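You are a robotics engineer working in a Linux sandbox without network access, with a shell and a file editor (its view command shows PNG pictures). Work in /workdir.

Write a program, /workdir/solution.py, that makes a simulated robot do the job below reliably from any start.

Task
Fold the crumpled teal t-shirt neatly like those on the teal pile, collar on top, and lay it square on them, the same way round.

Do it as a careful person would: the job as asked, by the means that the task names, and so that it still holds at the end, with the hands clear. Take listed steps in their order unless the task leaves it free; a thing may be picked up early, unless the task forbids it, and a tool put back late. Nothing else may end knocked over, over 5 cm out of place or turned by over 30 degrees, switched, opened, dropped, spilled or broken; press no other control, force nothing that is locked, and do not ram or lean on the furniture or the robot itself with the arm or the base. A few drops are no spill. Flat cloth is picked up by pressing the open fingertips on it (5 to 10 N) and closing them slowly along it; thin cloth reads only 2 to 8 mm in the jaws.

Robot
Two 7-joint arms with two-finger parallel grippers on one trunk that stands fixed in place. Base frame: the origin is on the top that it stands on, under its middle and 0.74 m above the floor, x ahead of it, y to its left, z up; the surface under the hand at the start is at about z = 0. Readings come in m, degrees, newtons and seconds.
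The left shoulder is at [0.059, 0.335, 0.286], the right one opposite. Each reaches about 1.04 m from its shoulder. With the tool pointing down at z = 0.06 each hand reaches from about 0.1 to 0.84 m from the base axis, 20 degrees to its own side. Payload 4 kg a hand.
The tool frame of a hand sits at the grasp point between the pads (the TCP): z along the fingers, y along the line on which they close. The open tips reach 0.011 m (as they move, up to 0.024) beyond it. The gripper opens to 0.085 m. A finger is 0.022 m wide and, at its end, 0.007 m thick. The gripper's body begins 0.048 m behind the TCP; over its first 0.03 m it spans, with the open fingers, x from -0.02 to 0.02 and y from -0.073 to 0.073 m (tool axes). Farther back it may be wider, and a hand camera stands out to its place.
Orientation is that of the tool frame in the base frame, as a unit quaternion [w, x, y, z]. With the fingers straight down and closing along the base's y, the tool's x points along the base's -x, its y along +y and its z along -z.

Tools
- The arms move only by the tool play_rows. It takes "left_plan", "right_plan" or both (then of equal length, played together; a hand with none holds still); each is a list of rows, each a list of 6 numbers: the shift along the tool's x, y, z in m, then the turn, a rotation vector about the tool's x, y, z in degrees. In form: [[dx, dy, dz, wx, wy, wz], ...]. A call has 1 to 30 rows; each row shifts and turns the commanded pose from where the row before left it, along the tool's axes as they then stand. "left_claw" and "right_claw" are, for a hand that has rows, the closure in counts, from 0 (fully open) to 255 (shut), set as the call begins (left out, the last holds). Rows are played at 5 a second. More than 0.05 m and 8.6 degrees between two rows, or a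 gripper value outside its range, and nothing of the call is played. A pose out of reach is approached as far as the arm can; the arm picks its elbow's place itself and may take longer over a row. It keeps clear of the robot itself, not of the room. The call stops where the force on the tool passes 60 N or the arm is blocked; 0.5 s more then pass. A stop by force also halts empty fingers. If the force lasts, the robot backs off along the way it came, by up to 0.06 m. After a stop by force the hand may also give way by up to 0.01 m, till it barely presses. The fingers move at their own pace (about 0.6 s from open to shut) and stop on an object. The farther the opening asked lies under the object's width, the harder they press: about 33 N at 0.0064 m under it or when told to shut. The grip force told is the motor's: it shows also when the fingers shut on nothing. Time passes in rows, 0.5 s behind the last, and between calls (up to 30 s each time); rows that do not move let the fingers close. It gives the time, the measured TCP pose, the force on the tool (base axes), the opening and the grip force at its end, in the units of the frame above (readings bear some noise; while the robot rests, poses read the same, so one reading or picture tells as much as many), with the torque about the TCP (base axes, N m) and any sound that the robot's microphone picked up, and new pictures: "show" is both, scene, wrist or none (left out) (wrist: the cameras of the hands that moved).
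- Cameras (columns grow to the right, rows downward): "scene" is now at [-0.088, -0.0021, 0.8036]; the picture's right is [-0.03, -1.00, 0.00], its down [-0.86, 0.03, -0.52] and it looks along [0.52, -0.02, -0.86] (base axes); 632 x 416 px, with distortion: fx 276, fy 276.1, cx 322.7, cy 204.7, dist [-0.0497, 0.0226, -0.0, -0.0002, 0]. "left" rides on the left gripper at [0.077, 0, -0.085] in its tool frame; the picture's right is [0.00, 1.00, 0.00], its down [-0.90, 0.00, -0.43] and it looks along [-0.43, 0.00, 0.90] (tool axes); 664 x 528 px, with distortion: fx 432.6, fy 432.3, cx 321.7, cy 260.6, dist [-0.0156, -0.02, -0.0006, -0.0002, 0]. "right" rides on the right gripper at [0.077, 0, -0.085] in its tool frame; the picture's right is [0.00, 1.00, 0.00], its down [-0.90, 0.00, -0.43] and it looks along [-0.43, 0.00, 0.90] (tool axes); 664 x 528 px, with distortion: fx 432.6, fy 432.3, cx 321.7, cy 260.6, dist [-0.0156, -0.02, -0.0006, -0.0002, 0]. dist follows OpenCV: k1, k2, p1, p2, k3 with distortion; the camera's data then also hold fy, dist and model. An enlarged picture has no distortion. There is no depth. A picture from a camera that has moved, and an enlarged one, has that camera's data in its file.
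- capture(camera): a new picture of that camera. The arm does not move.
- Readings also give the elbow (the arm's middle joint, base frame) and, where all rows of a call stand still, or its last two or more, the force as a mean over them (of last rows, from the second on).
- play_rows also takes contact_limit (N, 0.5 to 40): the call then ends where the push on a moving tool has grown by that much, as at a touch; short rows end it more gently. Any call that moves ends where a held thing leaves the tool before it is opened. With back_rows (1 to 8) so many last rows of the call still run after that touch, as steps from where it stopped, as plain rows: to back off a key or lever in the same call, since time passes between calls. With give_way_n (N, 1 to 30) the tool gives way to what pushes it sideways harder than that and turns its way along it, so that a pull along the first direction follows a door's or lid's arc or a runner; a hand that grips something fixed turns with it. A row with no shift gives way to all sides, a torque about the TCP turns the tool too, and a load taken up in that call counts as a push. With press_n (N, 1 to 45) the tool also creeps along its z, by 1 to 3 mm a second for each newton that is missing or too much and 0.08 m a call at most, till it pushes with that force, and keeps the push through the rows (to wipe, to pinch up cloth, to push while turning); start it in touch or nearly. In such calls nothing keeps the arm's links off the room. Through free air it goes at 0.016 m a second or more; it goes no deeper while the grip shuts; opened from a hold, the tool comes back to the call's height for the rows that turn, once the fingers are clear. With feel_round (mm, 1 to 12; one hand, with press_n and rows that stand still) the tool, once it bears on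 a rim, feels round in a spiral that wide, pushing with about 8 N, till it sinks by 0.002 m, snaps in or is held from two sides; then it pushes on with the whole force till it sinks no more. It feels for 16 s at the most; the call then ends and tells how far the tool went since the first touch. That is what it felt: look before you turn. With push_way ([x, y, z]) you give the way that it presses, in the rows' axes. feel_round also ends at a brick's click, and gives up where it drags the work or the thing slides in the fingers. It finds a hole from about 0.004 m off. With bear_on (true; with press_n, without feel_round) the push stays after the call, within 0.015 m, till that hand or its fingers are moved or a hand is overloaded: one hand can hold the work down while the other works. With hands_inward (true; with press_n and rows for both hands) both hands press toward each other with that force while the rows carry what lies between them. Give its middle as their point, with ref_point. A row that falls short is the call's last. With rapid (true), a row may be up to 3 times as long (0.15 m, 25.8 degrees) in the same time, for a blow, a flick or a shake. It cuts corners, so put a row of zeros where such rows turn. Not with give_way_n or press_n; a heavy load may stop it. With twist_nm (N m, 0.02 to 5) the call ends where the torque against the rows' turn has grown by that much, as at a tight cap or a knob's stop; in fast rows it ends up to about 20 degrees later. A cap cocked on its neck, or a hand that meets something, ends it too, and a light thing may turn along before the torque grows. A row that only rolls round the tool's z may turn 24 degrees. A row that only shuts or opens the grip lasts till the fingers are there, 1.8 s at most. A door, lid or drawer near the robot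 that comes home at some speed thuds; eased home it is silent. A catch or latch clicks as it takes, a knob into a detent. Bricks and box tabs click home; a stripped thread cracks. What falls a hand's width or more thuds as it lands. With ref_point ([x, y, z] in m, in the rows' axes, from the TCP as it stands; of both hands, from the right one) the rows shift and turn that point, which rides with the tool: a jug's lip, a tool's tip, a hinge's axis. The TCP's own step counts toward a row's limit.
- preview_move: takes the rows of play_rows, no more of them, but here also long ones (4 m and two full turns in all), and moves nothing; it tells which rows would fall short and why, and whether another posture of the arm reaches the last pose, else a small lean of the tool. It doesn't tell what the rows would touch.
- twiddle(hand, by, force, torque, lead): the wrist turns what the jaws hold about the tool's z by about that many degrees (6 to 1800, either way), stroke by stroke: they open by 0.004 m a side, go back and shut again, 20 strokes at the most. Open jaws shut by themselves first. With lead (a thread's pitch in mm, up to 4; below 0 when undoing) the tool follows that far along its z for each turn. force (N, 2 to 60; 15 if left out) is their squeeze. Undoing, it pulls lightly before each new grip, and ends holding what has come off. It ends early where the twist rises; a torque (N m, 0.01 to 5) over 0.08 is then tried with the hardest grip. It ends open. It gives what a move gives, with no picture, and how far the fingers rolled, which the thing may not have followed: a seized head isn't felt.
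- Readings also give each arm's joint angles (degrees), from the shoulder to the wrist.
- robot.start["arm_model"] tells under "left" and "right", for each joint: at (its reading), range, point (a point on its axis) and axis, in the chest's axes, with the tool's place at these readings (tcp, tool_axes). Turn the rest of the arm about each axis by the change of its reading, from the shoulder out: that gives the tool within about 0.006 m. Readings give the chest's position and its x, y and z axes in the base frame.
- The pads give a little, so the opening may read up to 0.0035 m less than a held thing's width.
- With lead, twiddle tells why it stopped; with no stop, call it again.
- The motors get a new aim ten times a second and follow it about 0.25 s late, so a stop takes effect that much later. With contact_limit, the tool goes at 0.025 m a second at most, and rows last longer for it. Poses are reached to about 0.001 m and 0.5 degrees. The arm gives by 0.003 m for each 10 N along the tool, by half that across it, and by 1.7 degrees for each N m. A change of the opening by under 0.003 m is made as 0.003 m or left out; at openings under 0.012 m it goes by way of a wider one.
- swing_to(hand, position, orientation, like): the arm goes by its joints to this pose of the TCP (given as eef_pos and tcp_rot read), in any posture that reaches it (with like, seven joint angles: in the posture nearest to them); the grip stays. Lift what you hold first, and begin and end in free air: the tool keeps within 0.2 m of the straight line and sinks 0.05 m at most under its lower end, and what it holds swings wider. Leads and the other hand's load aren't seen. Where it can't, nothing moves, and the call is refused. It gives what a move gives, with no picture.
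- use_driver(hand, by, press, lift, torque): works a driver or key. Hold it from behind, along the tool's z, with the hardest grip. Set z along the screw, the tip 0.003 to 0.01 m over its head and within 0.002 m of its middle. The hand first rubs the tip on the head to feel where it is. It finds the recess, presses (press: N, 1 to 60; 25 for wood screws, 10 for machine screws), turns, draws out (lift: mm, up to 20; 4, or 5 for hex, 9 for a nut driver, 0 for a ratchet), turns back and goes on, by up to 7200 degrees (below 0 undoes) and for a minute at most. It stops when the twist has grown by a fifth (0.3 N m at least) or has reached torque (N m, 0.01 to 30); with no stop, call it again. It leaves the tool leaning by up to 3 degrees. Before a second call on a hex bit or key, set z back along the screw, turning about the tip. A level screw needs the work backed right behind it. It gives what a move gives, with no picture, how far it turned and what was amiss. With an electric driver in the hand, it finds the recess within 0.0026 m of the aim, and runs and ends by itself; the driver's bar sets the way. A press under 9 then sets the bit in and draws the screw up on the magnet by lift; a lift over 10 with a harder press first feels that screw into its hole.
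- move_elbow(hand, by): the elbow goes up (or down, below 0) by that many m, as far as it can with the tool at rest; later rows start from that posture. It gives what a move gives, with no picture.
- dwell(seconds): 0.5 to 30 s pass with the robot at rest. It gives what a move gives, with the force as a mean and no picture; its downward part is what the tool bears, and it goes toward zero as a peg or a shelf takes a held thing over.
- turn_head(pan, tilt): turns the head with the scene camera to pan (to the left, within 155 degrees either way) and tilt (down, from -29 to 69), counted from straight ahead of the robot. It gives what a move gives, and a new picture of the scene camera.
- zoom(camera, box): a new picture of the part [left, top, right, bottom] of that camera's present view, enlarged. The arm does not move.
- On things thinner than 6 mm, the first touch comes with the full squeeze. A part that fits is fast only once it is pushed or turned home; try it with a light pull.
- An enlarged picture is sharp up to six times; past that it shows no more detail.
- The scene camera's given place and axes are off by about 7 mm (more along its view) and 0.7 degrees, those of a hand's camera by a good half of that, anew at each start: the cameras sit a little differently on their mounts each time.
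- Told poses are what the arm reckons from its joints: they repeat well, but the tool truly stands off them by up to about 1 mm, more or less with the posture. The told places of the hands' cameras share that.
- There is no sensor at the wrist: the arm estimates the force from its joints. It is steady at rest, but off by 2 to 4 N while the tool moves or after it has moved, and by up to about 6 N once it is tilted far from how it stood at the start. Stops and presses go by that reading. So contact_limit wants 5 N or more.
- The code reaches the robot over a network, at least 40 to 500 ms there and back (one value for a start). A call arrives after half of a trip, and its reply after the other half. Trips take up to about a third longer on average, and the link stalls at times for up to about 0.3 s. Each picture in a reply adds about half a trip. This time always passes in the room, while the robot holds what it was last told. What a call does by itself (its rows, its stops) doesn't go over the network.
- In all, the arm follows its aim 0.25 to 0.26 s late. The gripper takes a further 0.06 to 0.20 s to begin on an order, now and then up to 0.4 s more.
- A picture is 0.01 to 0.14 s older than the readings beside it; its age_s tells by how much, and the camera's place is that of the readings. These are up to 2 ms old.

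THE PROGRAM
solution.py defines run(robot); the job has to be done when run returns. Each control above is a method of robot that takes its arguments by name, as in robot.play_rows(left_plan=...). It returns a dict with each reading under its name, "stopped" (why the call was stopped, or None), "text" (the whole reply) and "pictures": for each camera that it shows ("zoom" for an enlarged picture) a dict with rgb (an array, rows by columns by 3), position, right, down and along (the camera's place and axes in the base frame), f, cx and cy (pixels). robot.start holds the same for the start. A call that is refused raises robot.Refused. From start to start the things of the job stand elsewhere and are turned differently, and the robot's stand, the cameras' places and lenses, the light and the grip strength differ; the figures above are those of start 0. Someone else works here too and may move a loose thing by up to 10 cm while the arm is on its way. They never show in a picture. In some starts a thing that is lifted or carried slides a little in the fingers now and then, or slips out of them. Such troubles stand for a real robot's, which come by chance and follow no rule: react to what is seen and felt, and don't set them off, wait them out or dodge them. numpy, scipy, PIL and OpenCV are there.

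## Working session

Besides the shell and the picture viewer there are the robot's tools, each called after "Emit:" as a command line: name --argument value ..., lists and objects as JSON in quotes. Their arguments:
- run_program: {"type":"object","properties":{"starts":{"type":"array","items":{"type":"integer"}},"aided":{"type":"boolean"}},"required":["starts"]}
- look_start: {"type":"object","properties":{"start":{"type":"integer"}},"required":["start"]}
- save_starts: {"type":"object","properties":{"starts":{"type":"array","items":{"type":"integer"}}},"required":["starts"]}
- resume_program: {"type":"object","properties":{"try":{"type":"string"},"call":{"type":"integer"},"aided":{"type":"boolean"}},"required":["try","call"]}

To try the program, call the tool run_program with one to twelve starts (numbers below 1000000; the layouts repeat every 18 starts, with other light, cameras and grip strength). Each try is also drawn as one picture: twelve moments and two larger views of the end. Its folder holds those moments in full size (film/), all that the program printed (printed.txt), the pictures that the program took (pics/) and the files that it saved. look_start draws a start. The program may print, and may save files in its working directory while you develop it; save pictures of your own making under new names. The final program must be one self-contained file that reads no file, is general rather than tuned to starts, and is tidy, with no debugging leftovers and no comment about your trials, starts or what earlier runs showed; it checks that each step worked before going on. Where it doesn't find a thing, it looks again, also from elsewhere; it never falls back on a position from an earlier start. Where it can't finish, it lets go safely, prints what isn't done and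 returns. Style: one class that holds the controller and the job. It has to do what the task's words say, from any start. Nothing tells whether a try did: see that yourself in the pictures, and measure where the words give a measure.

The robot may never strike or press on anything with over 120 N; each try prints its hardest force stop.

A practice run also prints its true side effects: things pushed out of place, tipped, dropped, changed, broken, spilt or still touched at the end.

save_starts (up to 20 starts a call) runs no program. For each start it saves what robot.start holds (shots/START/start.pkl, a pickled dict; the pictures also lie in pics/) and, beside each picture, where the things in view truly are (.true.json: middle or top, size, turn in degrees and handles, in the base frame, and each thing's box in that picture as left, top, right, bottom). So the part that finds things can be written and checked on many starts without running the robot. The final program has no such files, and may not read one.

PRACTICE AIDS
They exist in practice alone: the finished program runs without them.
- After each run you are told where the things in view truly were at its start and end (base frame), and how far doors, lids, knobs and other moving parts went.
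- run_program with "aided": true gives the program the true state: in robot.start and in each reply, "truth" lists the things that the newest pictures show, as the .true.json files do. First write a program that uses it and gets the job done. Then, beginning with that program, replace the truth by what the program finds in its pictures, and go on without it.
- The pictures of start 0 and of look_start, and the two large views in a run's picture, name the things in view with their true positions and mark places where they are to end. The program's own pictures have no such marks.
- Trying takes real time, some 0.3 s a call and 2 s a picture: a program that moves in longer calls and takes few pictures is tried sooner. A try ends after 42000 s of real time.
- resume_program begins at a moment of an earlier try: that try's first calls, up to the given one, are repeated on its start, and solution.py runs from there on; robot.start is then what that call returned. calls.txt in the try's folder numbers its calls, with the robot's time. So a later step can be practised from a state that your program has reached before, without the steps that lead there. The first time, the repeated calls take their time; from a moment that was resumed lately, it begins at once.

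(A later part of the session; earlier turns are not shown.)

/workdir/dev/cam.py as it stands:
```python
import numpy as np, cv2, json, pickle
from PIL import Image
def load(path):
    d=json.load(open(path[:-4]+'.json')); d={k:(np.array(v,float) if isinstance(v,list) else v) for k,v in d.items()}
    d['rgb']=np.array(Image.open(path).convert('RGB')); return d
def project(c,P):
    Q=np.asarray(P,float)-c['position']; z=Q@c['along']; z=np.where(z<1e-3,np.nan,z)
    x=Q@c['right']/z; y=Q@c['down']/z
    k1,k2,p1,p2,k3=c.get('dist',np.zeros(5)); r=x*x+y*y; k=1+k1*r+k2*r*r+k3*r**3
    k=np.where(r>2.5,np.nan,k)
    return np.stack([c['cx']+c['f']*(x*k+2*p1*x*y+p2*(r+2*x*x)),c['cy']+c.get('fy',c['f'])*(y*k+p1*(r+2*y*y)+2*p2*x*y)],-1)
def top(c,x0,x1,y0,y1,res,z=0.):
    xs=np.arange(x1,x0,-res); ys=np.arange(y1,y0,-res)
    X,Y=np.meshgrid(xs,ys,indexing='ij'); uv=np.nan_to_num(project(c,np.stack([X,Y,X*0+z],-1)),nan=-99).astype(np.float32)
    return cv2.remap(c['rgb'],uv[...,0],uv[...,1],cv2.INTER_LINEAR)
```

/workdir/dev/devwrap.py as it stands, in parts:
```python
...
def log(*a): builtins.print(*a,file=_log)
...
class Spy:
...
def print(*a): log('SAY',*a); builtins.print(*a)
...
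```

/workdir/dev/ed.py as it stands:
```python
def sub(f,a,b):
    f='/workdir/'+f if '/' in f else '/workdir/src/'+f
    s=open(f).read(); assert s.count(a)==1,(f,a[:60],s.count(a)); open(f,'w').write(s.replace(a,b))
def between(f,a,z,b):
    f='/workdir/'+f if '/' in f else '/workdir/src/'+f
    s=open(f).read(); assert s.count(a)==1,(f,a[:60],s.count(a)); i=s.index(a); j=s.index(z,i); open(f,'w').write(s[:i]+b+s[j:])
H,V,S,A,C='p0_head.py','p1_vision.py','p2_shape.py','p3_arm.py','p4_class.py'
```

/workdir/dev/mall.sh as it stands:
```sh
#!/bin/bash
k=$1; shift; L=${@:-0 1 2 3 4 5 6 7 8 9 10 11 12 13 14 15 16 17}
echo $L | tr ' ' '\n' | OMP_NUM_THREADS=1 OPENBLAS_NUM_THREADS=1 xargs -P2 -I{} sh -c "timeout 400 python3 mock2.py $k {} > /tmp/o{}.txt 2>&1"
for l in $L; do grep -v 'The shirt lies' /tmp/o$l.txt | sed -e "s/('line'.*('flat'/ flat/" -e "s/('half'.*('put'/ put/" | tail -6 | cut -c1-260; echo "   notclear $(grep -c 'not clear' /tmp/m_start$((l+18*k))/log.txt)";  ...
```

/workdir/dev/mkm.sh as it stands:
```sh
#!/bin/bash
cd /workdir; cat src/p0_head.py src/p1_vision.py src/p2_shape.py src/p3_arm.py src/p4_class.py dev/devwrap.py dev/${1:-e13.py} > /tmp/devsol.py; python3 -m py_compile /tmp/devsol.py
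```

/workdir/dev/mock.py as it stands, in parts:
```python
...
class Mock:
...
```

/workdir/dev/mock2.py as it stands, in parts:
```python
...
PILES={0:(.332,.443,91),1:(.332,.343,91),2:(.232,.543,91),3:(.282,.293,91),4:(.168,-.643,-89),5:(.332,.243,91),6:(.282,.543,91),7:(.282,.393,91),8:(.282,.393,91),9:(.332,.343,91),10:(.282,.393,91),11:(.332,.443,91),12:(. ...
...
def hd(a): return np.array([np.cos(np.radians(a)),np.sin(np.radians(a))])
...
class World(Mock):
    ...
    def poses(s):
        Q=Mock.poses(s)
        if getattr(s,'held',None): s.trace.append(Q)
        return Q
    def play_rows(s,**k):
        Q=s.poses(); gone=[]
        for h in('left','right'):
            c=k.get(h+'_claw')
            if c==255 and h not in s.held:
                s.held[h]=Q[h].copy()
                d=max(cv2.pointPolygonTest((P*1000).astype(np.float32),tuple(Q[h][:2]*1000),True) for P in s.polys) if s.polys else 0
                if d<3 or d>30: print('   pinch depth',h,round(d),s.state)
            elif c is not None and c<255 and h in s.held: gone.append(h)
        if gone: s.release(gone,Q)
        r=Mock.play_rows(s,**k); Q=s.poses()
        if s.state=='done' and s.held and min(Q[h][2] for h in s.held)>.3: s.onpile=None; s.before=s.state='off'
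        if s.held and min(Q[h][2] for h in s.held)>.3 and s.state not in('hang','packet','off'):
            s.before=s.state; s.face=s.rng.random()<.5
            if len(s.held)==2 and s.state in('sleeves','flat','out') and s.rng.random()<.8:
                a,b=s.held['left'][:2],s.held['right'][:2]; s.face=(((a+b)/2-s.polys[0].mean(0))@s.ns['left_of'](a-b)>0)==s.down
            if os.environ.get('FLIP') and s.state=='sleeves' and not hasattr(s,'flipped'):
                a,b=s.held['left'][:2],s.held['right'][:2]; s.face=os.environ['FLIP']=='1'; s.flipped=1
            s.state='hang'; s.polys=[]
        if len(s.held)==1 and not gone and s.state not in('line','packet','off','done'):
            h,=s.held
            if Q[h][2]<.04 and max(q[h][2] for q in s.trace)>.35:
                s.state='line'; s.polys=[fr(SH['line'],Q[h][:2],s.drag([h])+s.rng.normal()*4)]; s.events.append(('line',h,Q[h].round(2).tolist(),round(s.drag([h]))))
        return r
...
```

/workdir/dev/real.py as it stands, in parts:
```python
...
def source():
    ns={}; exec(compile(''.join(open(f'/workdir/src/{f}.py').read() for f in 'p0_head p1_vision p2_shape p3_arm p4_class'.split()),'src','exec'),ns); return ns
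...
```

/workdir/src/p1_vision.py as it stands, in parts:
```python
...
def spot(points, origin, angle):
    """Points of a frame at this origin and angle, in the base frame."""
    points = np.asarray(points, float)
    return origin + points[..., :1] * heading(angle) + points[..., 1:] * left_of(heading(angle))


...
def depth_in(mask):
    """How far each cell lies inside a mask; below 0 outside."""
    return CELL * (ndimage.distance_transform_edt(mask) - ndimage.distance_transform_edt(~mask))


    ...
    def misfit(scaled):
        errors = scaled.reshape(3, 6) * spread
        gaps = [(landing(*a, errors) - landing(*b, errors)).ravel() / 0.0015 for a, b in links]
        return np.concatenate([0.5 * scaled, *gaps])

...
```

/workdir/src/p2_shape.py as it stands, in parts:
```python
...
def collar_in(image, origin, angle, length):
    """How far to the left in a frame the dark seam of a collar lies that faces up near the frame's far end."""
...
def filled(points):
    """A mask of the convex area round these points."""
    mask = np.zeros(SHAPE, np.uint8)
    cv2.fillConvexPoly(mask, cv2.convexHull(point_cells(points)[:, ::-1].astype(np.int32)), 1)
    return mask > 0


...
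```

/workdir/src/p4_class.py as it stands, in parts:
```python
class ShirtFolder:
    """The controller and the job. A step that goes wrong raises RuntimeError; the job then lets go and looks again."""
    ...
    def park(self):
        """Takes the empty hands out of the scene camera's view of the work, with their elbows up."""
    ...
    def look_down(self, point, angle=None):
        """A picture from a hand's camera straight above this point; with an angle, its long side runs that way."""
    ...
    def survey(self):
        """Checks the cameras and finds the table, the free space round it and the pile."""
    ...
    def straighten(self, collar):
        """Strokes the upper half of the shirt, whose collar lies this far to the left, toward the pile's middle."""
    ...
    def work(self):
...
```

View /workdir/pics/m.png

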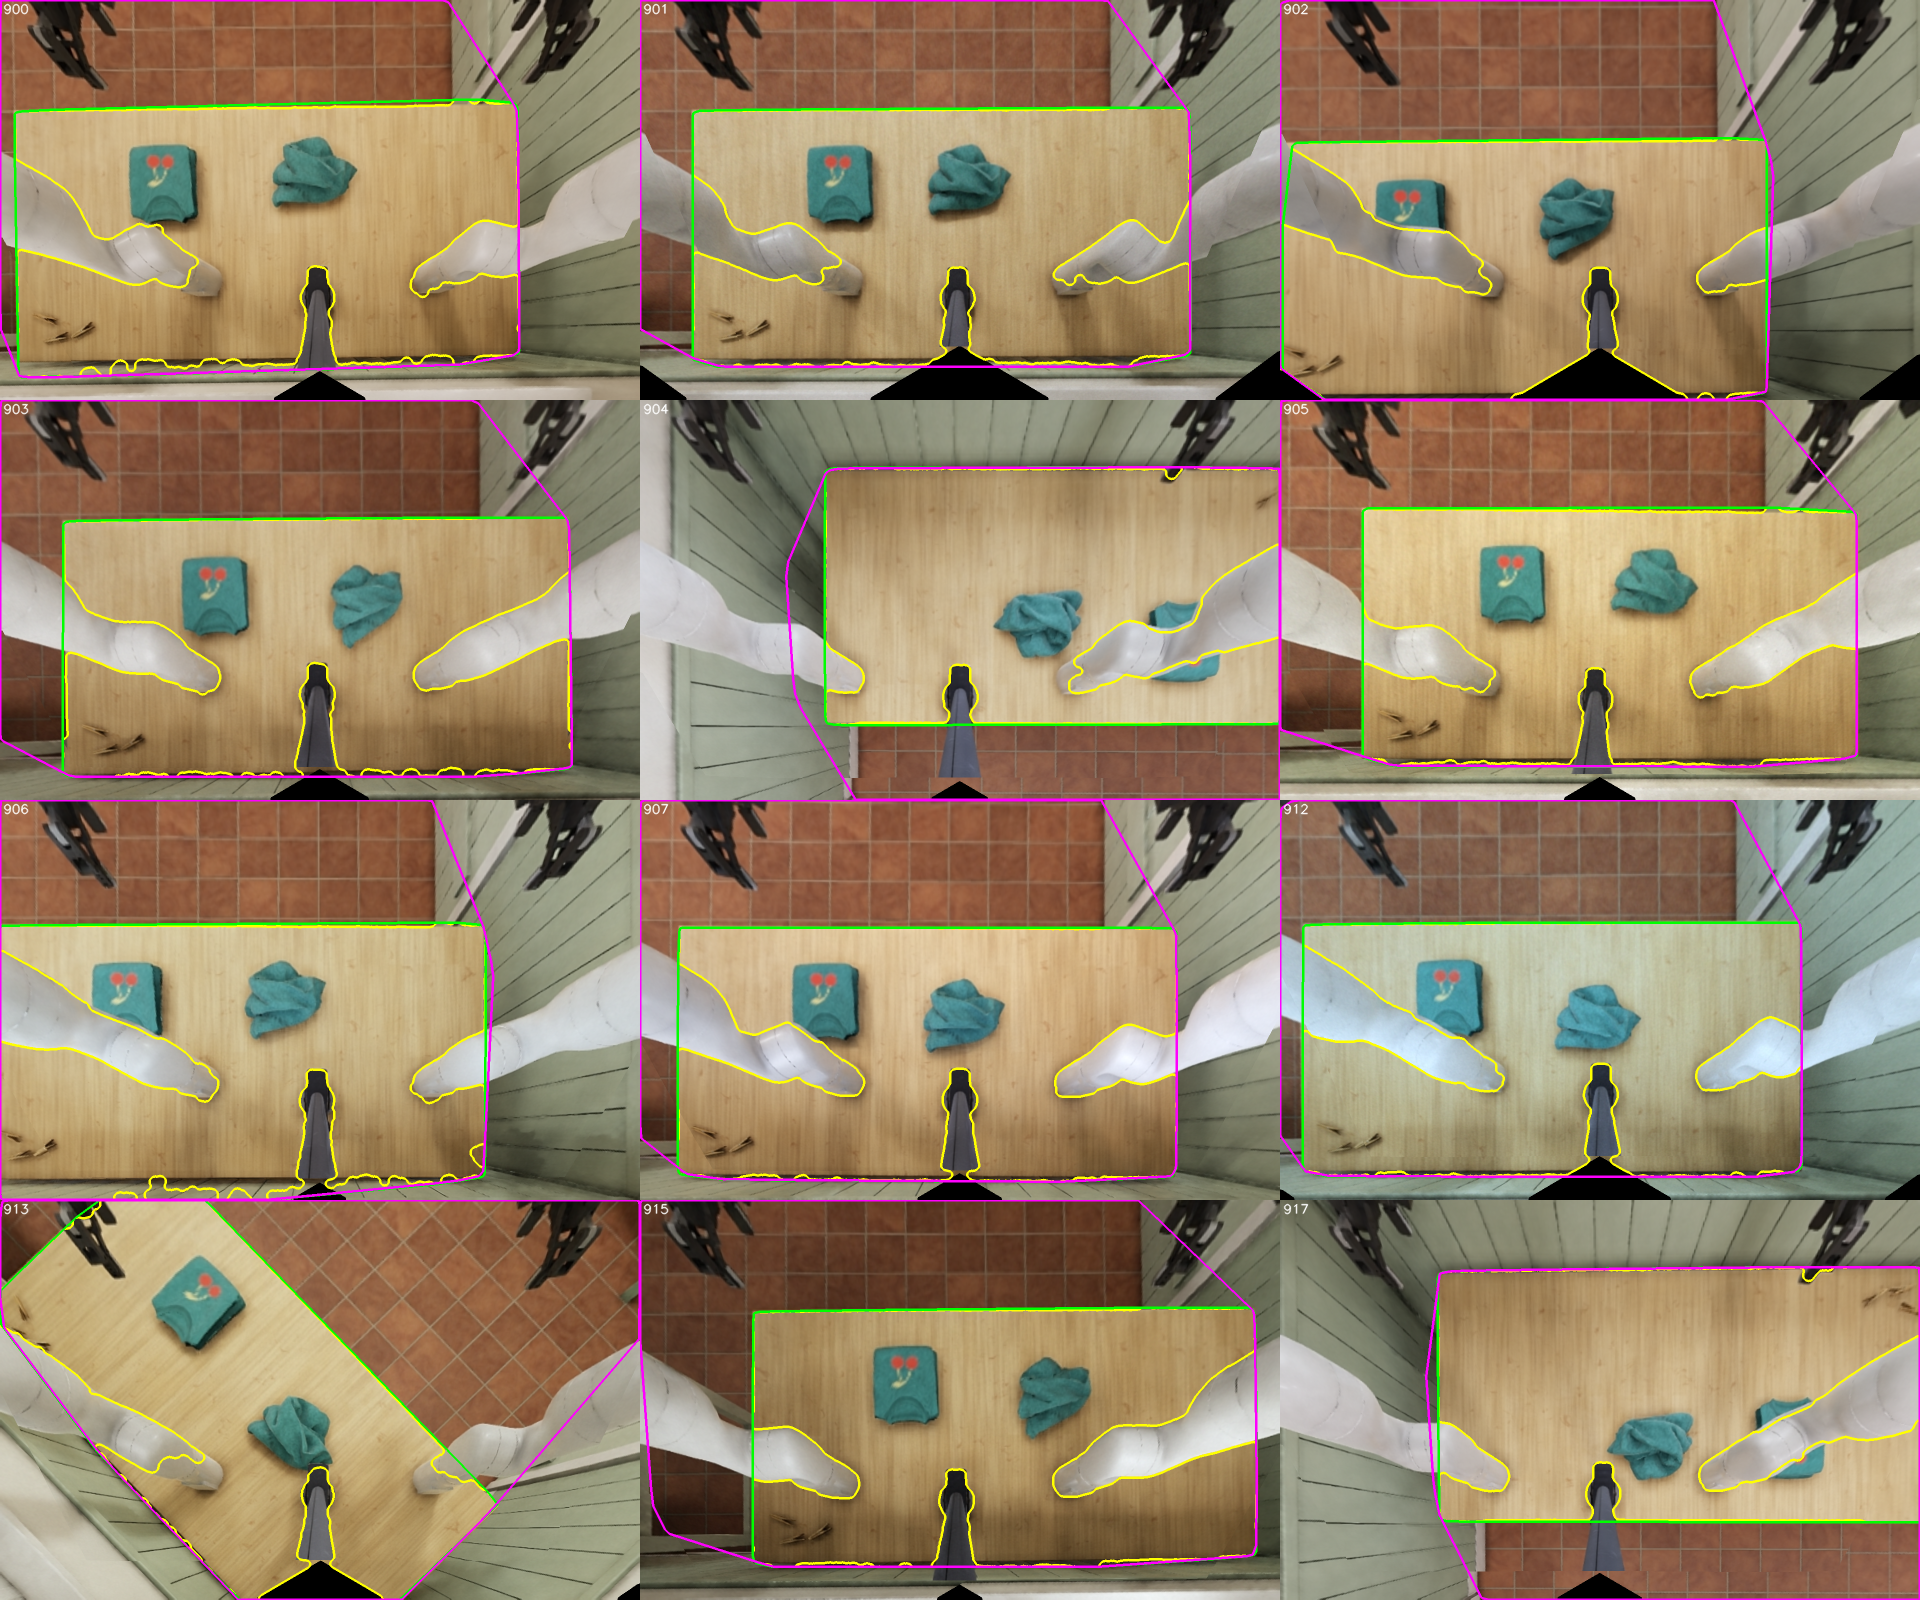

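```bash
cd /workdir/dev; sed -n '/if len(s.held)==1 and not gone/,/elif s.state in(.flat.,.shrugged.)/p' mock2.py; cat devwrap.py e13.py; ls
```

```text
        if len(s.held)==1 and not gone and s.state not in('line','packet','off','done'):
            h,=s.held
            if Q[h][2]<.04 and max(q[h][2] for q in s.trace)>.35:
                s.state='line'; s.polys=[fr(SH['line'],Q[h][:2],s.drag([h])+s.rng.normal()*4)]; s.events.append(('line',h,Q[h].round(2).tolist(),round(s.drag([h]))))
        return r
    def drag(s,hs):
        M=np.array([np.mean([q[h][:3] for h in hs],0) for q in s.trace]); k=np.flatnonzero(M[:,2]>.2)[-1]; v=M[k]-M[-1]
        return np.degrees(np.arctan2(v[1],v[0]))
    def release(s,hs,Q):
        was=dict(s.held)
        for h in hs: del s.held[h]
        if s.state=='off':
            s.state='heap'; s.polys=[fr(SH['heap'],Q[hs[0]][:2],30)]; s.events.append('off')
        elif s.state=='hang':
            o=np.mean([Q[h][:2] for h in hs],0); a=s.drag(hs)
            s.state={'line':'diag','diag':'sleeves'}.get(s.before,'flat' if max(q['left'][2] for q in s.trace)>.44 else 'sleeves'); P=np.array(SH[s.state])*[1,s.rng.choice([1,-1])]
            s.at=(o+s.rng.normal(size=2)*.006,a+s.rng.normal()*2.5); s.polys=[fr(P,*s.at)]; s.events.append((s.state,o.round(2).tolist(),round(a)))
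            s.down=((Q['left'][:2]-Q['right'][:2])@hd(a+90)>0)==s.face
            if not s.down: s.events.append('UP')
        elif s.state=='packet':
            br=lambda W:s.ns['bearing'](W['left'][:2]-W['right'][:2]); s.polys=[]; a=s.fa+180+br(Q)-br(was); s.onpile=((Q['left'][:2]+Q['right'][:2])/2-.023*hd(a),a); s.state='done'
            M=np.array([np.linspace(q['left'][:3],q['right'][:3],5)*1.0 for q in s.trace]); M=M[M[:,0,2]>.2]; M=M[:,2:3]+(M-M[:,2:3])*1.33; B=s.ns['TRUNK_BALLS']; B=B[B[:,2]<.33]
            cl=(np.linalg.norm(M[...,None,:2]-B[:,:2],axis=-1)-B[:,3]).min()
            s.events.append(('put',(s.onpile[0]-s.po).round(3).tolist(),round((a-s.pa+180)%360-180),'cloth',round(float(cl),3),*[(was[h][3:].round().astype(int).tolist(),Q[h][3:].round().astype(int).tolist()) for h in hs]))
        elif s.state in('flat','shrugged') and min((was[h][:2]-s.at[0])@hd(s.at[1]) for h in hs)>.2:


import time, os, re, builtins, pickle, traceback
np.set_printoptions(precision=3, suppress=True, linewidth=200)
_log=open('log.txt','a',buffering=1)
def log(*a): builtins.print(*a,file=_log)
def start_no(): return int(re.findall(r'start(\d+)',os.getcwd())[-1])
class Spy:
    max_calls=300; max_wall=6300; max_t=360
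    def __init__(s,robot): s.r=robot; s.start=robot.start; s.Refused=robot.Refused; s.n=0; s.t0=time.time(); s.truth=None; s.piles=None; s.t=0
    def __getattr__(s,name):
        def call(**k):
            if s.n>s.max_calls or time.time()-s.t0>s.max_wall or s.t>s.max_t: log('GUARD'); builtins.print('GUARD',s.n,s.t); raise SystemExit
            r=getattr(s.r,name)(**k); s.n+=1; s.t=r.get('t',s.t)
            if name=='play_rows':
                hs=[h for h in HANDS if h+'_plan' in k]
                log(f"{s.n} t={r['t']} w={time.time()-s.t0:.0f} n={len(k[hs[0]+'_plan'])} {str(r['stopped'] or '')[:60]}",*[f"{h[0]}: {read_pose(r,h,0)[:3]} {read_pose(r,h,0)[3:].round()} F{np.array(r[h+'_wrist_force']).round()} o={r[h+'_opening']} e{np.round(r[h+'_elbow'],2)} j{np.round(r[h+'_joint angles']).astype(int)}" for h in hs])
                for ln in r['text'].split('\n'):
                    if 'reach' in ln or 'sound' in ln or 'heard' in ln: log('     !',ln[:200])
            else: log(s.n,name,k)
            T=r.get('truth') or []
            for t in T:
                if 'own_corners' in t: s.truth=t
            s.piles=[t for t in T if 'folded' in t['name'] and 'own_corners' not in t] or s.piles
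            return r
        return call
def traced(cls):
    for name in 'survey draw_out take_far_tip spread_by_cuff spread_by_hem front_faces_robot fold_on fold_side fold_hem put_on_pile check_pile take_off_pile let_go has_moved pile_has_moved measure_pile find_shirt is_clear seen_from_above'.split():
        def wrap(f,name=name):
            def g(self,*a,**k):
                if name not in('has_moved','pile_has_moved','find_shirt','front_faces_robot','measure_pile','fold_on','is_clear','seen_from_above'): log('==',name,*[round(float(v),3) for v in a if isinstance(v,(int,float))],*(np.round(a[2],3) if name=='fold_side' else [])); self.story=getattr(self,'story',[])+[name.split('_')[-1]]
                if name=='fold_on':
                    F=a[0]; at=np.array([.03,.1,.2,.3,.37]) if F.length>.3 else np.array([.02,.06,.1,.14,.18]); n=neck_in(F)
                    log(f'   rough {self.roughness_of(F):.2f} lays {self.lays} {self.flat_lays}\n   FRAME o={F.origin} a={F.angle:.1f} L={F.length:.3f} W={F.width:.3f} neck={n[0]:.3f} res={n[1]*1000:.1f} left={(1000*profile(F,(0,1),at)).round()} right={(1000*profile(F,(0,-1),at)).round()} out={[round(1000*(flank(F,q)[1].max()-np.median(flank(F,q)[1]))) for q in(1,-1)]} drop={(1000*(F.length-profile(F,(1,0),n[0]+np.array([.08,-.08])))).round()}')
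                r=f(self,*a,**k)
                if name=='find_shirt':
                    t=self.robot.truth or {}
                    log(f'   LOOK {self.robot.n} at={r.centre.round(3).tolist()} area={r.area:.3f} print={r.printed:.4f}',{k:np.array(t[k])[...,:2].tolist() if k!='lies_open' and k!='top_z' else t[k] for k in('own_corners','neck','lies_open','top_z') if k in t})
                elif name=='measure_pile' and r: log('   pile',{k:np.round(v,3).tolist() for k,v in vars(self.pile).items() if k!='corners'},[(p['centre'],p.get('yaw')) for p in self.robot.piles or []])
                elif name=='seen_from_above': log(f'   SCENE o={a[0].origin} a={a[0].angle:.1f} L={a[0].length:.3f} W={a[0].width:.3f}','kept' if r is a[0] else '')
                elif name=='survey': pickle.dump(self.mounts,open('mounts.pkl','wb')); log('   hub',self.hub,*[f'\n   {k}: '+' '.join(f'{p.origin.round(2)}{p.angle}:{p.cost:.1f}' for p in sorted(v,key=lambda p:p.cost)[:16 if k=='flat' else 5]) for k,v in self.places.items()])
                elif name=='check_pile': log('   END',r,self.robot.truth)
                elif name=='is_clear':
                    if not r and not QUIET: log('   not clear',a[1],why())
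                elif name=='front_faces_robot' or (name.endswith('moved') and r) or (name=='fold_on' and not r): log('  ',name,r)
                return r
            return g
        setattr(cls,name,wrap(getattr(cls,name)))
traced(ShirtFolder)
def print(*a): log('SAY',*a); builtins.print(*a)
_followed=followed; _eased=eased; LAST={}
_jf=joint_frames
def followed(hand,poses,*a):
    b,m=_followed(hand,poses,*a); LAST[hand]=(b,m,poses); LAST['args',hand]=a; return b,m
def which_joint(h,i):
    global joint_frames
    seen=[]
    def jf(model,angles): seen.append(angles); return _jf(model,angles)
    joint_frames=jf; a=LAST['args',h]; _followed(h,LAST[h][2][:i+1],*a); joint_frames=_jf
    lo,hi=np.transpose(a[1]['range']); q=seen[-1]; j=np.minimum(q-lo,hi-q).argmin(); return f'J{j+1}{q.round().astype(int).tolist()}'
def why():
    out=[]
    for h in HANDS:
        b,m,P=LAST[h]
        for k,n in enumerate('trunk table space pile joint miss'.split()):
            if m[:,k].min()<0: i=m[:,k].argmin(); out.append(f'{h[0]}.{n}={m[i,k]:.3f}@{i}/{len(P)}{P[i].round(2)}'+(which_joint(h,i) if n=='joint' and DETAIL else ''))
    g=gap(LAST['left'][0],LAST['right'][0])-0.004; i=g.argmin()
    if g[i]<0: out.append(f'gap={g[i]:.3f}@{i}/{len(g)}{LAST["left"][2][i].round(2)}{LAST["right"][2][i].round(2)}')
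    return ' '.join(out)
def eased(w,g,space,c):
    r=_eased(w,g,space,c); LAST['eased']=r,space; return r
_plans=plans
def plans(*a,**k):
    f=_plans(*a,**k)
    if not f and not QUIET:
        (P,c,m),space=LAST['eased']; j=m.min(1).argmax(); i=m[j].argmin(); N='trunk table space pile far near bend twist back sway'.split()
        log('   no plan',m[j].round(3),*[f'{h[0]}{P[h][j,i].round(2)} {N[posture(h,P[h][j,i],space)[1].argmin()]}={posture(h,P[h][j,i],space)[1].min():.3f}' for h in HANDS])
    return f
DETAIL=False; QUIET=False; _fc=ShirtFolder.folding_cost
def fc(self,*a):
    global QUIET
    QUIET=True; r=_fc(self,*a); QUIET=False
    if len(a)<5: log('   folding cost',r)
    return r
ShirtFolder.folding_cost=fc
def run(robot):
    R=Spy(robot); R.max_t=1000; R.max_wall=15500; R.max_calls=700; s=ShirtFolder(R); square=s.lies_square; forced=[start_no() in (648,669,41,40)]
    def sq(top):
        r=square(top); c=collar_in(top.image,s.pile.origin,s.pile.angle,s.pile.length); log('   SQUARE',r,round(c,3),forced); s.story.append('OK' if r else 'REJECT')
        if forced[0]: forced[0]=False; s.story.append('FORCED'); return False
        return r
    s.lies_square=sq
    try: s.work()
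    finally: builtins.print(' '.join(getattr(s,'story',[])),R.t)
ball.sh
bench.py
cam.py
chk.py
devwrap.py
dset.pkl
dset.py
e.py
e1.py
e10.py
e11.py
e12.py
e13.py
e2.py
e3.py
e4.py
e5.py
e6.py
e7.py
e8.py
e9.py
ed.py
face.py
h1.py
h2.py
h3.py
hl.py
hs.py
kin.py
lg.sh
lib.py
looks.py
m5.py
mall.sh
mk.sh
mkm.sh
mkx.py
mock.py
mock2.py
mont.py
pick.py
pk.py
r1.py
real.py
slv.py
slv2.py
src_006
src_008
src_009
src_010
src_011
src_012
src_013
state.py
t_a.py
t_apex.py
t_cal.py
t_cal2.py
t_col.py
t_ends.py
t_face.py
t_fl.py
t_grid.py
t_hem.py
t_hem2.py
t_ik.py
t_lay.py
t_lobe.py
t_lobe2.py
t_mos.py
t_neck.py
t_nk.py
t_nk2.py
t_nk3.py
t_pin.py
t_pm.py
t_put.py
t_run.py
t_shape.py
t_side.py
t_side2.py
t_skew.py
t_skew2.py
t_slv.py
t_space.py
t_sq.py
t_sw.py
t_tip.py
t_top.py
t_trip.py
t_view.py
t_wood.py
tr.py
vis.py
x0.py
x1.py
x_lib.py
x_ov.py
x_state.py
xh.py
xs.py
xt.py
```

```bash
cd /workdir/dev; sed -n 18,40p ../runs/013_start637/calls.txt | cut -c1-300; ls ../runs/013_start637/pics | head -30 | tr '\n' ' '; cat t_cal2.py | head -30
cat > e.py <<'EOF'
from ed import *
M='dev/mock2.py'
sub(M,"            if c==255 and h not in s.held:","            if c==255 and s.state=='done' and Q[h][2]>.1: pass\n            elif c==255 and h not in s.held:")
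sub(M,"        r=Mock.play_rows(s,**k); Q=s.poses()\n","""        low=[h for h in Q if h+'_plan' in k and s.state=='done' and not s.held and Q[h][2]<.07 and s.st[h+'_opening']<.005 and 'contact_limit' not in k]; Q0=Q
        r=Mock.play_rows(s,**k); Q=s.poses()
        for h in low:
            d=(Q[h][:2]-Q0[h][:2])@hd(s.pa+90); s.onpile=(s.onpile[0],s.onpile[1]+np.degrees(d/.16)); s.events.append(('stroke',h,round(float(d),3),Q0[h].round(3).tolist()))
""")
sub(M,"s.onpile=((Q['left'][:2]+Q['right'][:2])/2-.023*hd(a),a);","s.onpile=((Q['left'][:2]+Q['right'][:2])/2-.023*hd(a),a+s.rng.choice([-1,1])*s.rng.uniform(4,10));")
D='dev/devwrap.py'
sub(D,"check_pile take_off_pile","check_pile straighten take_off_pile")
between(D,"def run(robot):","    try: s.work()","""def run(robot):
    R=Spy(robot); R.max_t=1400; R.max_wall=19000; R.max_calls=900; s=ShirtFolder(R); misfit=s.misfit_of
    def sq(top):
        r=misfit(top); c=collar_in(top.image,s.pile.origin,s.pile.angle,s.pile.length); log('   SQUARE',r,round(c,3)); s.story.append(f'({r:.2f},{c*1000:.0f})')
        return r
    s.misfit_of=sq
""") if False else None
EOF
python3 e.py; cat > e14.py <<'EOF'
def run(robot):
    R=Spy(robot); R.max_t=1400; R.max_wall=19000; R.max_calls=900; s=ShirtFolder(R); misfit=s.misfit_of
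    def sq(top):
        r=misfit(top); c=collar_in(top.image,s.pile.origin,s.pile.angle,s.pile.length); log('   SQUARE',r,round(c,3)); s.story.append(f'({r:.2f},{c*1000:.0f})')
        return r
    s.misfit_of=sq
    try: s.work()
    finally: builtins.print(' '.join(getattr(s,'story',[])),R.t)
EOF
./mkm.sh e14.py; time ./mall.sh 1 7 13
```

```text
18 25.7 s capture
19 28.5 s play_rows
20 58.6 s zoom
21 58.9 s zoom
22 63.6 s play_rows
23 63.8 s zoom
24 65.6 s play_rows
25 71.2 s play_rows
26 78.0 s play_rows
27 78.8 s play_rows
28 78.9 s zoom
29 83.0 s play_rows
30 83.2 s zoom
31 85.1 s play_rows
32 90.7 s play_rows
33 94.0 s play_rows
34 96.2 s play_rows
35 96.3 s zoom
36 103.2 s play_rows
37 104.4 s play_rows
38 106.2 s play_rows
39 108.8 s play_rows
40 110.5 s swing_to
000_left.json 000_left.png 000_right.json 000_right.png 000_scene.json 000_scene.png 001_scene.json 001_scene.png 003_left.json 003_left.png 005_right.json 005_right.png 007_left.json 007_left.png 008_right.json 008_right.png 011_left.json 011_left.png 012_right.json 012_right.png 014_zoom.json 014_zoom.png 015_zoom.json 015_zoom.png 016_scene.json 016_scene.png 018_left.json 018_left.png 021_left.json 021_left.png import sys,glob,time
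exec(open('../src/p0_head.py').read()+open('../src/p1_vision.py').read())
from cam import load
np.set_printoptions(precision=1,suppress=True,linewidth=200)
for s in (0,2,13,15,4):
    fs=sorted(glob.glob(f'../runs/005_start{s}/pics/*.png'))
    z=[load(f) for f in fs if 'zoom' in f]
    w=[(f[:-4].split('_')[-1],load(f)) for f in fs if ('left' in f or 'right' in f) and '000_' not in f][:6]
    for V in ([('scene',z[0])]+w,[('scene',q) for q in z]+w,[('scene',z[0])]+w[:2]+w[4:]):
        t=time.time(); e,n=mount_errors(V)
        c=z[0]; tc=remounted(c,e['scene']); P=np.array([[0.15,0.2,0],[0.5,-0.2,0],[0.3,0,0]])
        rays=(P-c['position'])@camera_axes(c)@camera_axes(tc).T; L=tc['position']-rays*tc['position'][2]/rays[:,2:]
        print(s,n,f'{time.time()-t:.1f}s',(L-P)[:,:2].ravel()*1000,*[np.r_[v[:3]*1000,np.degrees(v[3:])] for v in e.values()])
== layout 7
survey out tip cuff hem side side hem pile pile (0.84,22) straighten pile (0.40,-3) 249.9
  end done t=250 calls=94 cpu=145 wall=0.159 gap=0.004 swings=11  flat, [0.36, 0.11], -105)  put, [-0.001, 0.0], 0, 'cloth', 0.016, ([-15, -6, 2], [91, -14, -5]), ([-15, 18, -5], [91, -15, 20])) ('stroke', 'left', -0.019, [0.233, 0.425, 0.06, 1.037, -8.944, -3
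   notclear 119
== layout 13
   WARN call 32 {'left wall': (-0.002, [0.22, 0.35, 0.12, -101.42, -9.42, -1.16], [0.61, 0.13, 0.12, 55.43, 5.88, 3.24])}
   far swing left [0.222 0.352 0.144]
   far swing right [0.604 0.127 0.144]
survey out tip cuff hem side side hem pile pile (0.68,18) straighten pile (0.41,-3) 238.9
  end done t=239 calls=92 cpu=154 wall=0.008 gap=0.023 swings=11  flat, [0.2, 0.23], -45)  put, [-0.001, 0.0], 0, 'cloth', 0.257, ([47, -6, -7], [46, -14, 5]), ([47, 11, 12], [46, -2, 26])) ('stroke', 'left', -0.015, [0.538, 0.422, 0.059, -44.062, -0.0, 0.0])
   notclear 306
real	2m35.189s
user	4m37.098s
sys	0m3.276s
```

```bash
cd /workdir/dev; nproc; grep -n "^==\|^3[0-9] \|^2[89] " /tmp/m_start31/log.txt | cut -c1-200 | head -30
cat > t_str.py <<'EOF'
import pickle,glob,sys,os,numpy as np
from mock2 import World,PILES,hd
from real import source
ns=source(); globals().update({k:v for k,v in ns.items() if not k.startswith('__')})
for d in sorted(glob.glob('/workdir/runs/016_start*')):
    st=int(d.split('start')[-1])%18; m=World(ns,st,0); s=ShirtFolder(m); ov=pickle.load(open(d+'/over.pkl','rb'))
    s.calibrate=lambda:[]; s.overviews=lambda *a:ov; s.find_pile=lambda p:None; s.survey(); s.park()
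    x,y,yaw=PILES[st]; c=np.array([x,y]); a=yaw+90
    s.pile=SimpleNamespace(centre=c,length=.222,width=.181,angle=a,top=.036,origin=c-.111*hd(a),corners=spot(np.array([[1,1],[1,-1],[-1,-1],[-1,1]])*[.111,.09],c,a))
    s.space.pile,s.space.top=-depth_in(filled(s.pile.corners)),.04
    m.state='done'; m.polys=[]; m.onpile=(s.pile.origin,a)
    for col in(.012,-.012,.04,-.04):
        t=m.t
        try: s.straighten(col); s.look_down(c); s.park(); e=m.events[-1]; print(st,col,e[1],e[2],np.round(e[3][3:]),round(m.t-t),'wall',round(m.minwall,3))
        except RuntimeError as e: print(st,col,'FAIL',e)
EOF
time OMP_NUM_THREADS=1 python3 t_str.py
```

```text
2
1:== survey
371:28 zoom {'camera': 'scene', 'box': [180, 124, 433, 358]}
373:== draw_out
374:29 t=33.2 w=124 n=21  l: [0.203 0.187 0.07 ] [-103.    3.   12.] F[0. 0. 0.] o=0.044929411764705884 e[0.19 0.25 0.68] j[ 33  21 -32 139  32  37  11]
375:30 zoom {'camera': 'scene', 'box': [156, 152, 425, 415]}
376:31 t=35.1 w=125 n=6  l: [ 0.203  0.187 -0.001] [-79.  -2.  12.] F[0. 0. 0.] o=0.044929411764705884 e[0.24 0.18 0.63] j[ 42  34 -15 140  38  22 -14]
377:32 t=36.0 w=125 n=1  l: [ 0.203  0.187 -0.001] [-79.  -2.  12.] F[0. 0. 0.] o=0.0036 e[0.24 0.18 0.63] j[ 42  34 -15 140  38  22 -14]
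378:33 t=42.7 w=125 n=30  l: [0.562 0.137 0.053] [-97.   0.  -0.] F[0. 0. 0.] o=0.0036 e[0.39 0.35 0.55] j[ -2  52 -42  84  38  58  48]
379:34 t=43.6 w=125 n=1  l: [0.588 0.152 0.025] [-91.   0.  -0.] F[0. 0. 0.] o=0.0036 e[0.41 0.35 0.53] j[ -2  56 -39  80  38  57  45]
380:== take_far_tip
381:35 zoom {'camera': 'scene', 'box': [187, 98, 426, 306]}
383:36 t=46.9 w=126 n=13  r: [ 0.233 -0.142  0.07 ] [-49.   0.  -0.] F[0. 0. 0.] o=0.03386470588235295 e[ 0.17 -0.27  0.69] j[  32   18  -19  138   13   26 -111]
384:37 zoom {'camera': 'scene', 'box': [199, 107, 442, 323]}
385:38 t=48.4 w=126 n=4  r: [ 0.233 -0.142 -0.002] [-61.   2.  -4.] F[0. 0. 0.] o=0.03386470588235295 e[ 0.2  -0.16  0.64] j[  52   32    0  140   23   10 -136]
386:39 t=49.3 w=126 n=1  r: [ 0.233 -0.142 -0.002] [-61.   2.  -4.] F[0. 0. 0.] o=0.0036 e[ 0.2  -0.16  0.64] j[  52   32    0  140   23   10 -136]
400:== spread_by_cuff
450:== spread_by_hem
473:== fold_side 1.0 0.088 0.081
489:== fold_side -1.0 0.057 0.043
507:== fold_hem
526:== put_on_pile
542:== check_pile
548:== straighten 0.018
554:== check_pile
0 0.012 left -0.01 [1. 0. 0.] 14 wall 0.162
0 -0.012 left 0.01 [ 1. -4. -0.] 14 wall 0.161
0 0.04 left -0.034 [ 1. -0.  0.] 17 wall 0.161
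0 -0.04 left 0.034 [ 1. -2. -0.] 15 wall 0.161
1 0.012 left -0.01 [ 1. -4. -0.] 14 wall 0.157
1 -0.012 left 0.01 [ 1. -4. -0.] 15 wall 0.157
1 0.04 left -0.034 [ 1. -4. -3.] 15 wall 0.157
1 -0.04 left 0.034 [ 1. -7. -0.] 15 wall 0.157
2 0.012 left -0.01 [1. 0. 0.] 15 wall 0.258
2 -0.012 left 0.01 [  1. -12.  -0.] 13 wall 0.257
2 0.04 left -0.034 [1. 0. 0.] 15 wall 0.257
2 -0.04 left 0.034 [ 1. -1. -3.] 14 wall 0.247
3 0.012 left -0.01 [ -7. -13.  -7.] 18 wall 0.211
3 -0.012 right 0.01 [1. 0. 0.] 18 wall 0.211
3 0.04 left -0.034 [  4. -12.   6.] 16 wall 0.211
3 -0.04 right 0.034 [1. 0. 0.] 21 wall 0.211
4 0.012 right -0.01 [1. 0. 0.] 16 wall 0.155
4 -0.012 right 0.01 [1. 0. 0.] 14 wall 0.155
4 0.04 right -0.034 [ 1.  0. -0.] 17 wall 0.155
4 -0.04 right 0.034 [1. 0. 0.] 15 wall 0.155
5 0.012 left -0.01 [ 1. -4. -0.] 14 wall 0.162
5 -0.012 left 0.01 [ 1.  0. -0.] 14 wall 0.162
5 0.04 left -0.034 [ 1. -3.  1.] 15 wall 0.162
5 -0.04 left 0.034 [ 1. -0.  3.] 17 wall 0.162
6 0.012 left -0.01 [1. 0. 0.] 16 wall 0.213
6 -0.012 left 0.01 [ 1. -2. -0.] 13 wall 0.21
6 0.04 left -0.034 [ 1. -0.  0.] 13 wall 0.21
6 -0.04 left 0.034 [ 1. -0.  0.] 13 wall 0.21
7 0.012 left -0.01 [ 1. -9. -3.] 16 wall 0.212
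7 -0.012 left 0.01 [ -2. -12.  -7.] 16 wall 0.211
7 0.04 left -0.034 [  1. -12.  -0.] 16 wall 0.21
7 -0.04 left 0.034 [  1. -12.  -5.] 16 wall 0.21
12 0.012 left -0.01 [ 1. -4. -0.] 14 wall 0.211
12 -0.012 left 0.01 [  1. -12.  -0.] 14 wall 0.21
12 0.04 left -0.034 [ 1. -9. -0.] 15 wall 0.21
12 -0.04 left 0.034 [  1. -12.  -0.] 15 wall 0.21
13 0.012 left -0.01 [-44.   0.  -0.] 11 wall 0.048
13 -0.012 left 0.01 [-44.  -0.   0.] 11 wall 0.048
13 0.04 left -0.034 [-44.  -0.   0.] 12 wall 0.048
13 -0.04 left 0.034 [-44.  -0.   0.] 12 wall 0.048
15 0.012 left -0.01 [1. 0. 0.] 14 wall 0.168
15 -0.012 left 0.01 [ 1. -0. -0.] 16 wall 0.168
15 0.04 left -0.034 [1. 0. 0.] 13 wall 0.168
15 -0.04 left 0.034 [ 1.  0. -0.] 15 wall 0.168
17 0.012 right -0.01 [1. 0. 0.] 17 wall 0.156
17 -0.012 right 0.01 [ 1. -3.  4.] 14 wall 0.156
17 0.04 right -0.034 [ 1. -0.  0.] 15 wall 0.156
17 -0.04 right 0.034 [ 1. -0.  0.] 14 wall 0.156
real	0m36.818s
user	0m36.178s
sys	0m0.647s
```

```bash
cd /workdir/dev; sed -n 386,452p /tmp/m_start31/log.txt | cut -c1-250
```

```text
39 t=49.3 w=126 n=1  r: [ 0.233 -0.142 -0.002] [-61.   2.  -4.] F[0. 0. 0.] o=0.0036 e[ 0.2  -0.16  0.64] j[  52   32    0  140   23   10 -136]
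40 t=53.2 w=127 n=16  l: [0.288 0.24  0.36 ] [-41.  -9.   8.] F[0. 0. 0.] o=0.0036 e[0.06 0.34 0.71] j[-24   1 -50  93   4  98  15] r: [ 0.288 -0.16   0.36 ] [-11.  -2.  -3.] F[0. 0. 0.] o=0.0036 e[ 0.05 -0.34  0.71] j[ 16  -1 -22  94   1  90 -48]
41 t=54.5 w=127 n=5 stopped by contact l: [0.288 0.27  0.36 ] [-41.  -9.   8.] F[0. 0. 0.] o=0.0036 e[0.04 0.33 0.71] j[-28  -1 -46  94   4  97  23] r: [ 0.288 -0.19   0.36 ] [-11.  -2.  -3.] F[0. 0. 0.] o=0.0036 e[ 0.03 -0.34  0.71] j[ 13  -4 -18  9
42 zoom {'camera': 'scene', 'box': [221, 140, 379, 214]}
   front_faces_robot True
   not clear 0.0 l.trunk=-0.077@27/54[  0.02   0.24   0.35  42.13 -18.22  32.06] l.table=-0.019@49/54[ 0.19 -0.12  0.01 72.13 -1.84 -5.71] l.joint=-0.184@49/54[ 0.19 -0.12  0.01 72.13 -1.84 -5.71]
43 t=60.0 w=128 n=24  l: [0.063 0.184 0.013] [-2.  1. 21.] F[0. 0. 0.] o=0.0036 e[0.19 0.09 0.61] j[  63   40  -37  140   38   35 -133] r: [ 0.287 -0.204  0.01 ] [19. -3. -1.] F[0. 0. 0.] o=0.0036 e[ 0.27 -0.27  0.65] j[ 19  31 -12 137  21  16 -32]
44 t=60.9 w=128 n=1  l: [0.063 0.184 0.013] [-2.  1. 21.] F[0. 0. 0.] o=0.03487058823529412 e[0.19 0.09 0.61] j[  63   40  -37  140   38   35 -133] r: [ 0.287 -0.204  0.01 ] [19. -3. -1.] F[0. 0. 0.] o=0.03487058823529412 e[ 0.27 -0.27  0.65] j[ 19  
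45 t=63.0 w=128 n=7  l: [0.063 0.184 0.121] [-11.  -1.  12.] F[0. 0. 0.] o=0.03487058823529412 e[0.16 0.29 0.69] j[ 29  15 -68 138  15  49 -99] r: [ 0.287 -0.204  0.119] [19. -0. -0.] F[0. 0. 0.] o=0.03487058823529412 e[ 0.14 -0.33  0.7 ] j[  6  11 -
46 t=66.7 w=128 n=15  l: [0.37 0.35 0.33] [-11.  -0.   0.] F[0. 0. 0.] o=0.03487058823529412 e[0.06 0.34 0.71] j[-58   2 -55  97   2  82  14] r: [ 0.37 -0.35  0.33] [19. -0. -0.] F[0. 0. 0.] o=0.03487058823529412 e[ 0.06 -0.34  0.71] j[-16   0 -12  9
47 swing_to {'hand': 'left', 'position': [0.37, 0.35, 0.35400000000000004], 'orientation': [0.0, 0.9955053315202322, -0.09470551681286814, 0.0], 'like': [-4, 0, 0, 98, 0, 82, 10.868741501158581]}
48 zoom {'camera': 'scene', 'box': [98, 72, 302, 234]}
49 zoom {'camera': 'scene', 'box': [171, 119, 421, 347]}
   LOOK 49 at=[0.237, -0.006] area=0.080 print=0.0000 {}
== spread_by_cuff
   not clear 0.0 l.joint=-0.000@21/38[   0.05    0.17    0.   -124.81    9.7    13.96]
   not clear 0.0 gap=-0.011@11/25[  0.42   0.09   0.2  -82.92  -7.21  -1.02][ 0.35 -0.05  0.2  24.5  13.44  6.64]
   not clear 0.0 gap=-0.081@35/46[   0.24   -0.2     0.07 -154.96   -5.44   -2.54][ 0.3   0.03  0.17 24.17  1.95  9.77]
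   not clear 0.0 r.trunk=-0.018@60/79[  0.     0.04   0.24  98.58 -11.17  -5.67] r.joint=-0.008@78/79[  0.29  -0.16   0.36 198.58  -3.79  -1.27]
   not clear 0.0 l.joint=-0.000@32/49[   0.05    0.17    0.   -124.81    9.7    13.96]
   not clear 0.0 gap=-0.004@23/24[ 0.24 -0.2   0.07 23.04  0.    0.  ][ 0.05  0.17  0.07 61.19  5.78 10.51]
   not clear 0.0 gap=-0.073@39/47[ 0.24 -0.2   0.07 23.04  0.    0.  ][ 0.21  0.1   0.13 56.11 -0.95 16.15]
   not clear 0.0 r.trunk=-0.018@58/76[  0.     0.04   0.24  98.58 -11.17  -5.67]
   not clear 0.0 gap=-0.011@11/25[  0.42   0.09   0.2  -82.92  -7.21  -1.02][ 0.35 -0.05  0.2  24.5  13.44  6.64]
   not clear 0.0 gap=-0.081@35/46[   0.24   -0.2     0.07 -154.96   -5.44   -2.54][ 0.3   0.03  0.17 24.17  1.95  9.77]
   not clear 0.0 r.trunk=-0.012@59/75[  0.02   0.02   0.26 103.34 -10.15  -4.59] r.joint=-0.006@74/75[  0.33  -0.16   0.36 198.58   0.     0.  ]
   not clear 0.0 l.joint=-0.000@21/39[   0.05    0.17    0.   -124.81    9.7    13.96]
   not clear 0.0 gap=-0.004@23/24[ 0.24 -0.2   0.07 23.04  0.    0.  ][ 0.05  0.17  0.07 61.19  5.78 10.51]
   not clear 0.0 gap=-0.073@39/47[ 0.24 -0.2   0.07 23.04  0.    0.  ][ 0.21  0.1   0.13 56.11 -0.95 16.15]
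   not clear 0.0 r.trunk=-0.012@58/74[  0.02   0.02   0.26 103.34 -10.15  -4.59]
   not clear 0.0 l.joint=-0.000@32/50[   0.05    0.17    0.   -124.81    9.7    13.96]
   not clear 0.0 gap=-0.011@11/25[  0.42   0.09   0.2  -82.92  -7.21  -1.02][ 0.35 -0.05  0.2  24.5  13.44  6.64]
   not clear 0.0 gap=-0.081@35/46[   0.24   -0.2     0.07 -154.96   -5.44   -2.54][ 0.3   0.03  0.17 24.17  1.95  9.77]
   not clear 0.0 r.trunk=-0.008@58/74[ 0.03  0.04  0.24 96.99 -3.4  -3.53]
   not clear 0.0 l.joint=-0.000@21/39[   0.05    0.17    0.   -124.81    9.7    13.96]
   not clear 0.0 gap=-0.004@23/24[ 0.24 -0.2   0.07 23.04  0.    0.  ][ 0.05  0.17  0.07 61.19  5.78 10.51]
   not clear 0.0 gap=-0.073@39/47[ 0.24 -0.2   0.07 23.04  0.    0.  ][ 0.21  0.1   0.13 56.11 -0.95 16.15]
   not clear 0.0 r.trunk=-0.008@57/73[ 0.03  0.04  0.24 96.99 -3.4  -3.53]
   not clear 0.0 l.joint=-0.000@32/50[   0.05    0.17    0.   -124.81    9.7    13.96]
50 t=72.4 w=133 n=15  l: [0.05  0.172 0.07 ] [-105.    4.   15.] F[0. 0. 0.] o=0.037888235294117646 e[0.15 0.18 0.67] j[ 62  25 -44 140  26  41 -24] r: [ 0.244 -0.199  0.07 ] [23. -4. -2.] F[0. 0. 0.] o=0.037888235294117646 e[ 0.19 -0.31  0.69] j[ 14
51 zoom {'camera': 'scene', 'box': [195, 137, 455, 384]}
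52 t=74.1 w=134 n=5  l: [0.05  0.172 0.   ] [-125.   10.   14.] F[0. 0. 0.] o=0.037888235294117646 e[0.1  0.07 0.61] j[ 82  39 -31 143  52  30 -36] r: [ 0.244 -0.199 -0.001] [23. -8. -4.] F[0. 0. 0.] o=0.037888235294117646 e[ 0.28 -0.25  0.63] j[ 21 
53 t=75.0 w=134 n=1  l: [0.05  0.172 0.   ] [-125.   10.   14.] F[0. 0. 0.] o=0.0036 e[0.1  0.07 0.61] j[ 82  39 -31 143  52  30 -36] r: [ 0.244 -0.199 -0.001] [23. -8. -4.] F[0. 0. 0.] o=0.0036 e[ 0.28 -0.25  0.63] j[ 21  34 -16 138  22  19 -33]
54 t=78.3 w=134 n=13  l: [0.287 0.24  0.36 ] [-161.  -11.   -4.] F[0. 0. 0.] o=0.0036 e[0.31 0.54 0.55] j[ -38   52 -126   94   31  112   76] r: [ 0.287 -0.16   0.36 ] [-5. -4.  0.] F[0. 0. 0.] o=0.0036 e[ 0.05 -0.34  0.71] j[  2  -1 -30  93  -3  91 
55 t=79.6 w=134 n=5 stopped by contact l: [0.287 0.27  0.36 ] [-161.  -11.   -4.] F[0. 0. 0.] o=0.0036 e[0.3  0.57 0.54] j[ -42   54 -129   95   31  115   78] r: [ 0.287 -0.19   0.36 ] [-5. -4.  0.] F[0. 0. 0.] o=0.0036 e[ 0.03 -0.34  0.71] j[ -1  -4
56 zoom {'camera': 'scene', 'box': [221, 140, 379, 214]}
   front_faces_robot False
   not clear 0.0 l.pile=-0.003@27/33[   0.58    0.2     0.03 -196.42    7.72   12.01] l.joint=-0.029@5/33[   0.32    0.33    0.36 -173.42   -2.41   20.86]
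   not clear 0.0 l.joint=-0.029@12/37[   0.42    0.39    0.34 -165.42    0.      0.  ]
   not clear 0.0 l.joint=-0.056@27/32[   0.25    0.4     0.01 -121.42   -8.82   -8.68]
57 t=85.7 w=135 n=27  l: [0.219 0.352 0.013] [-101.  -19.   -2.] F[0. 0. 0.] o=0.0036 e[0.27 0.58 0.56] j[-48  51 -59 138  54  48  45] r: [0.606 0.128 0.01 ] [55.  2.  3.] F[0. 0. 0.] o=0.0036 e[ 0.4  -0.12  0.43] j[ 33  70 -24  39  22  70   8]
58 t=86.6 w=135 n=1  l: [0.219 0.352 0.013] [-101.  -19.   -2.] F[0. 0. 0.] o=0.03487058823529412 e[0.27 0.58 0.56] j[-48  51 -59 138  54  48  45] r: [0.606 0.128 0.01 ] [55.  2.  3.] F[0. 0. 0.] o=0.03487058823529412 e[ 0.4  -0.12  0.43] j[ 33  70 -
59 t=88.7 w=135 n=7  l: [0.219 0.352 0.121] [-101.   -9.   -1.] F[0. 0. 0.] o=0.03487058823529412 e[0.11 0.54 0.65] j[-74  32 -90 138  34  56  60] r: [0.606 0.128 0.12 ] [55.  6.  3.] F[0. 0. 0.] o=0.03487058823529412 e[ 0.37 -0.13  0.49] j[ 34  62 -
   not clear 0.0 l.space=-0.023@12/20[   0.3     0.35    0.24 -100.61   -4.59   -3.45]
   not clear 0.0 l.space=-0.022@6/29[   0.3     0.35    0.24 -100.61   -4.59   -3.45]
   not clear 0.0 l.space=-0.022@25/29[   0.3     0.35    0.24 -100.61   -4.59   -3.45]
   not clear -0.008 l.space=-0.023@12/20[   0.3     0.35    0.24 -100.61   -4.59   -3.45]
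   not clear -0.008 l.space=-0.022@6/29[   0.3     0.35    0.24 -100.61   -4.59   -3.45]
   not clear -0.008 l.space=-0.022@25/29[   0.3     0.35    0.24 -100.61   -4.59   -3.45]
60 swing_to {'hand': 'left', 'position': [0.37, 0.35, 0.35400000000000004], 'orientation': [0.0, -0.6427876096865395, 0.7660444431189779, -0.0], 'like': [-4, 0, 0, 98, 0, 82, 100.0]}
61 swing_to {'hand': 'right', 'position': [0.37, -0.35, 0.35400000000000004], 'orientation': [0.0, 0.8852904060864748, 0.4650385972059142, 0.0], 'like': [-4, 0, 0, 98, 0, 82, 55.42544004483344]}
62 zoom {'camera': 'scene', 'box': [98, 72, 302, 234]}
63 zoom {'camera': 'scene', 'box': [158, 113, 405, 334]}
   LOOK 63 at=[0.358, 0.139] area=0.103 print=0.0000 {}
== spread_by_hem
   not clear 0.0 l.joint=-0.010@63/73[   0.37    0.26    0.08 -146.     10.    -17.32]
   not clear 0.0 l.joint=-0.001@67/75[   0.34    0.25    0.08 -150.      5.9   -16.22]
```

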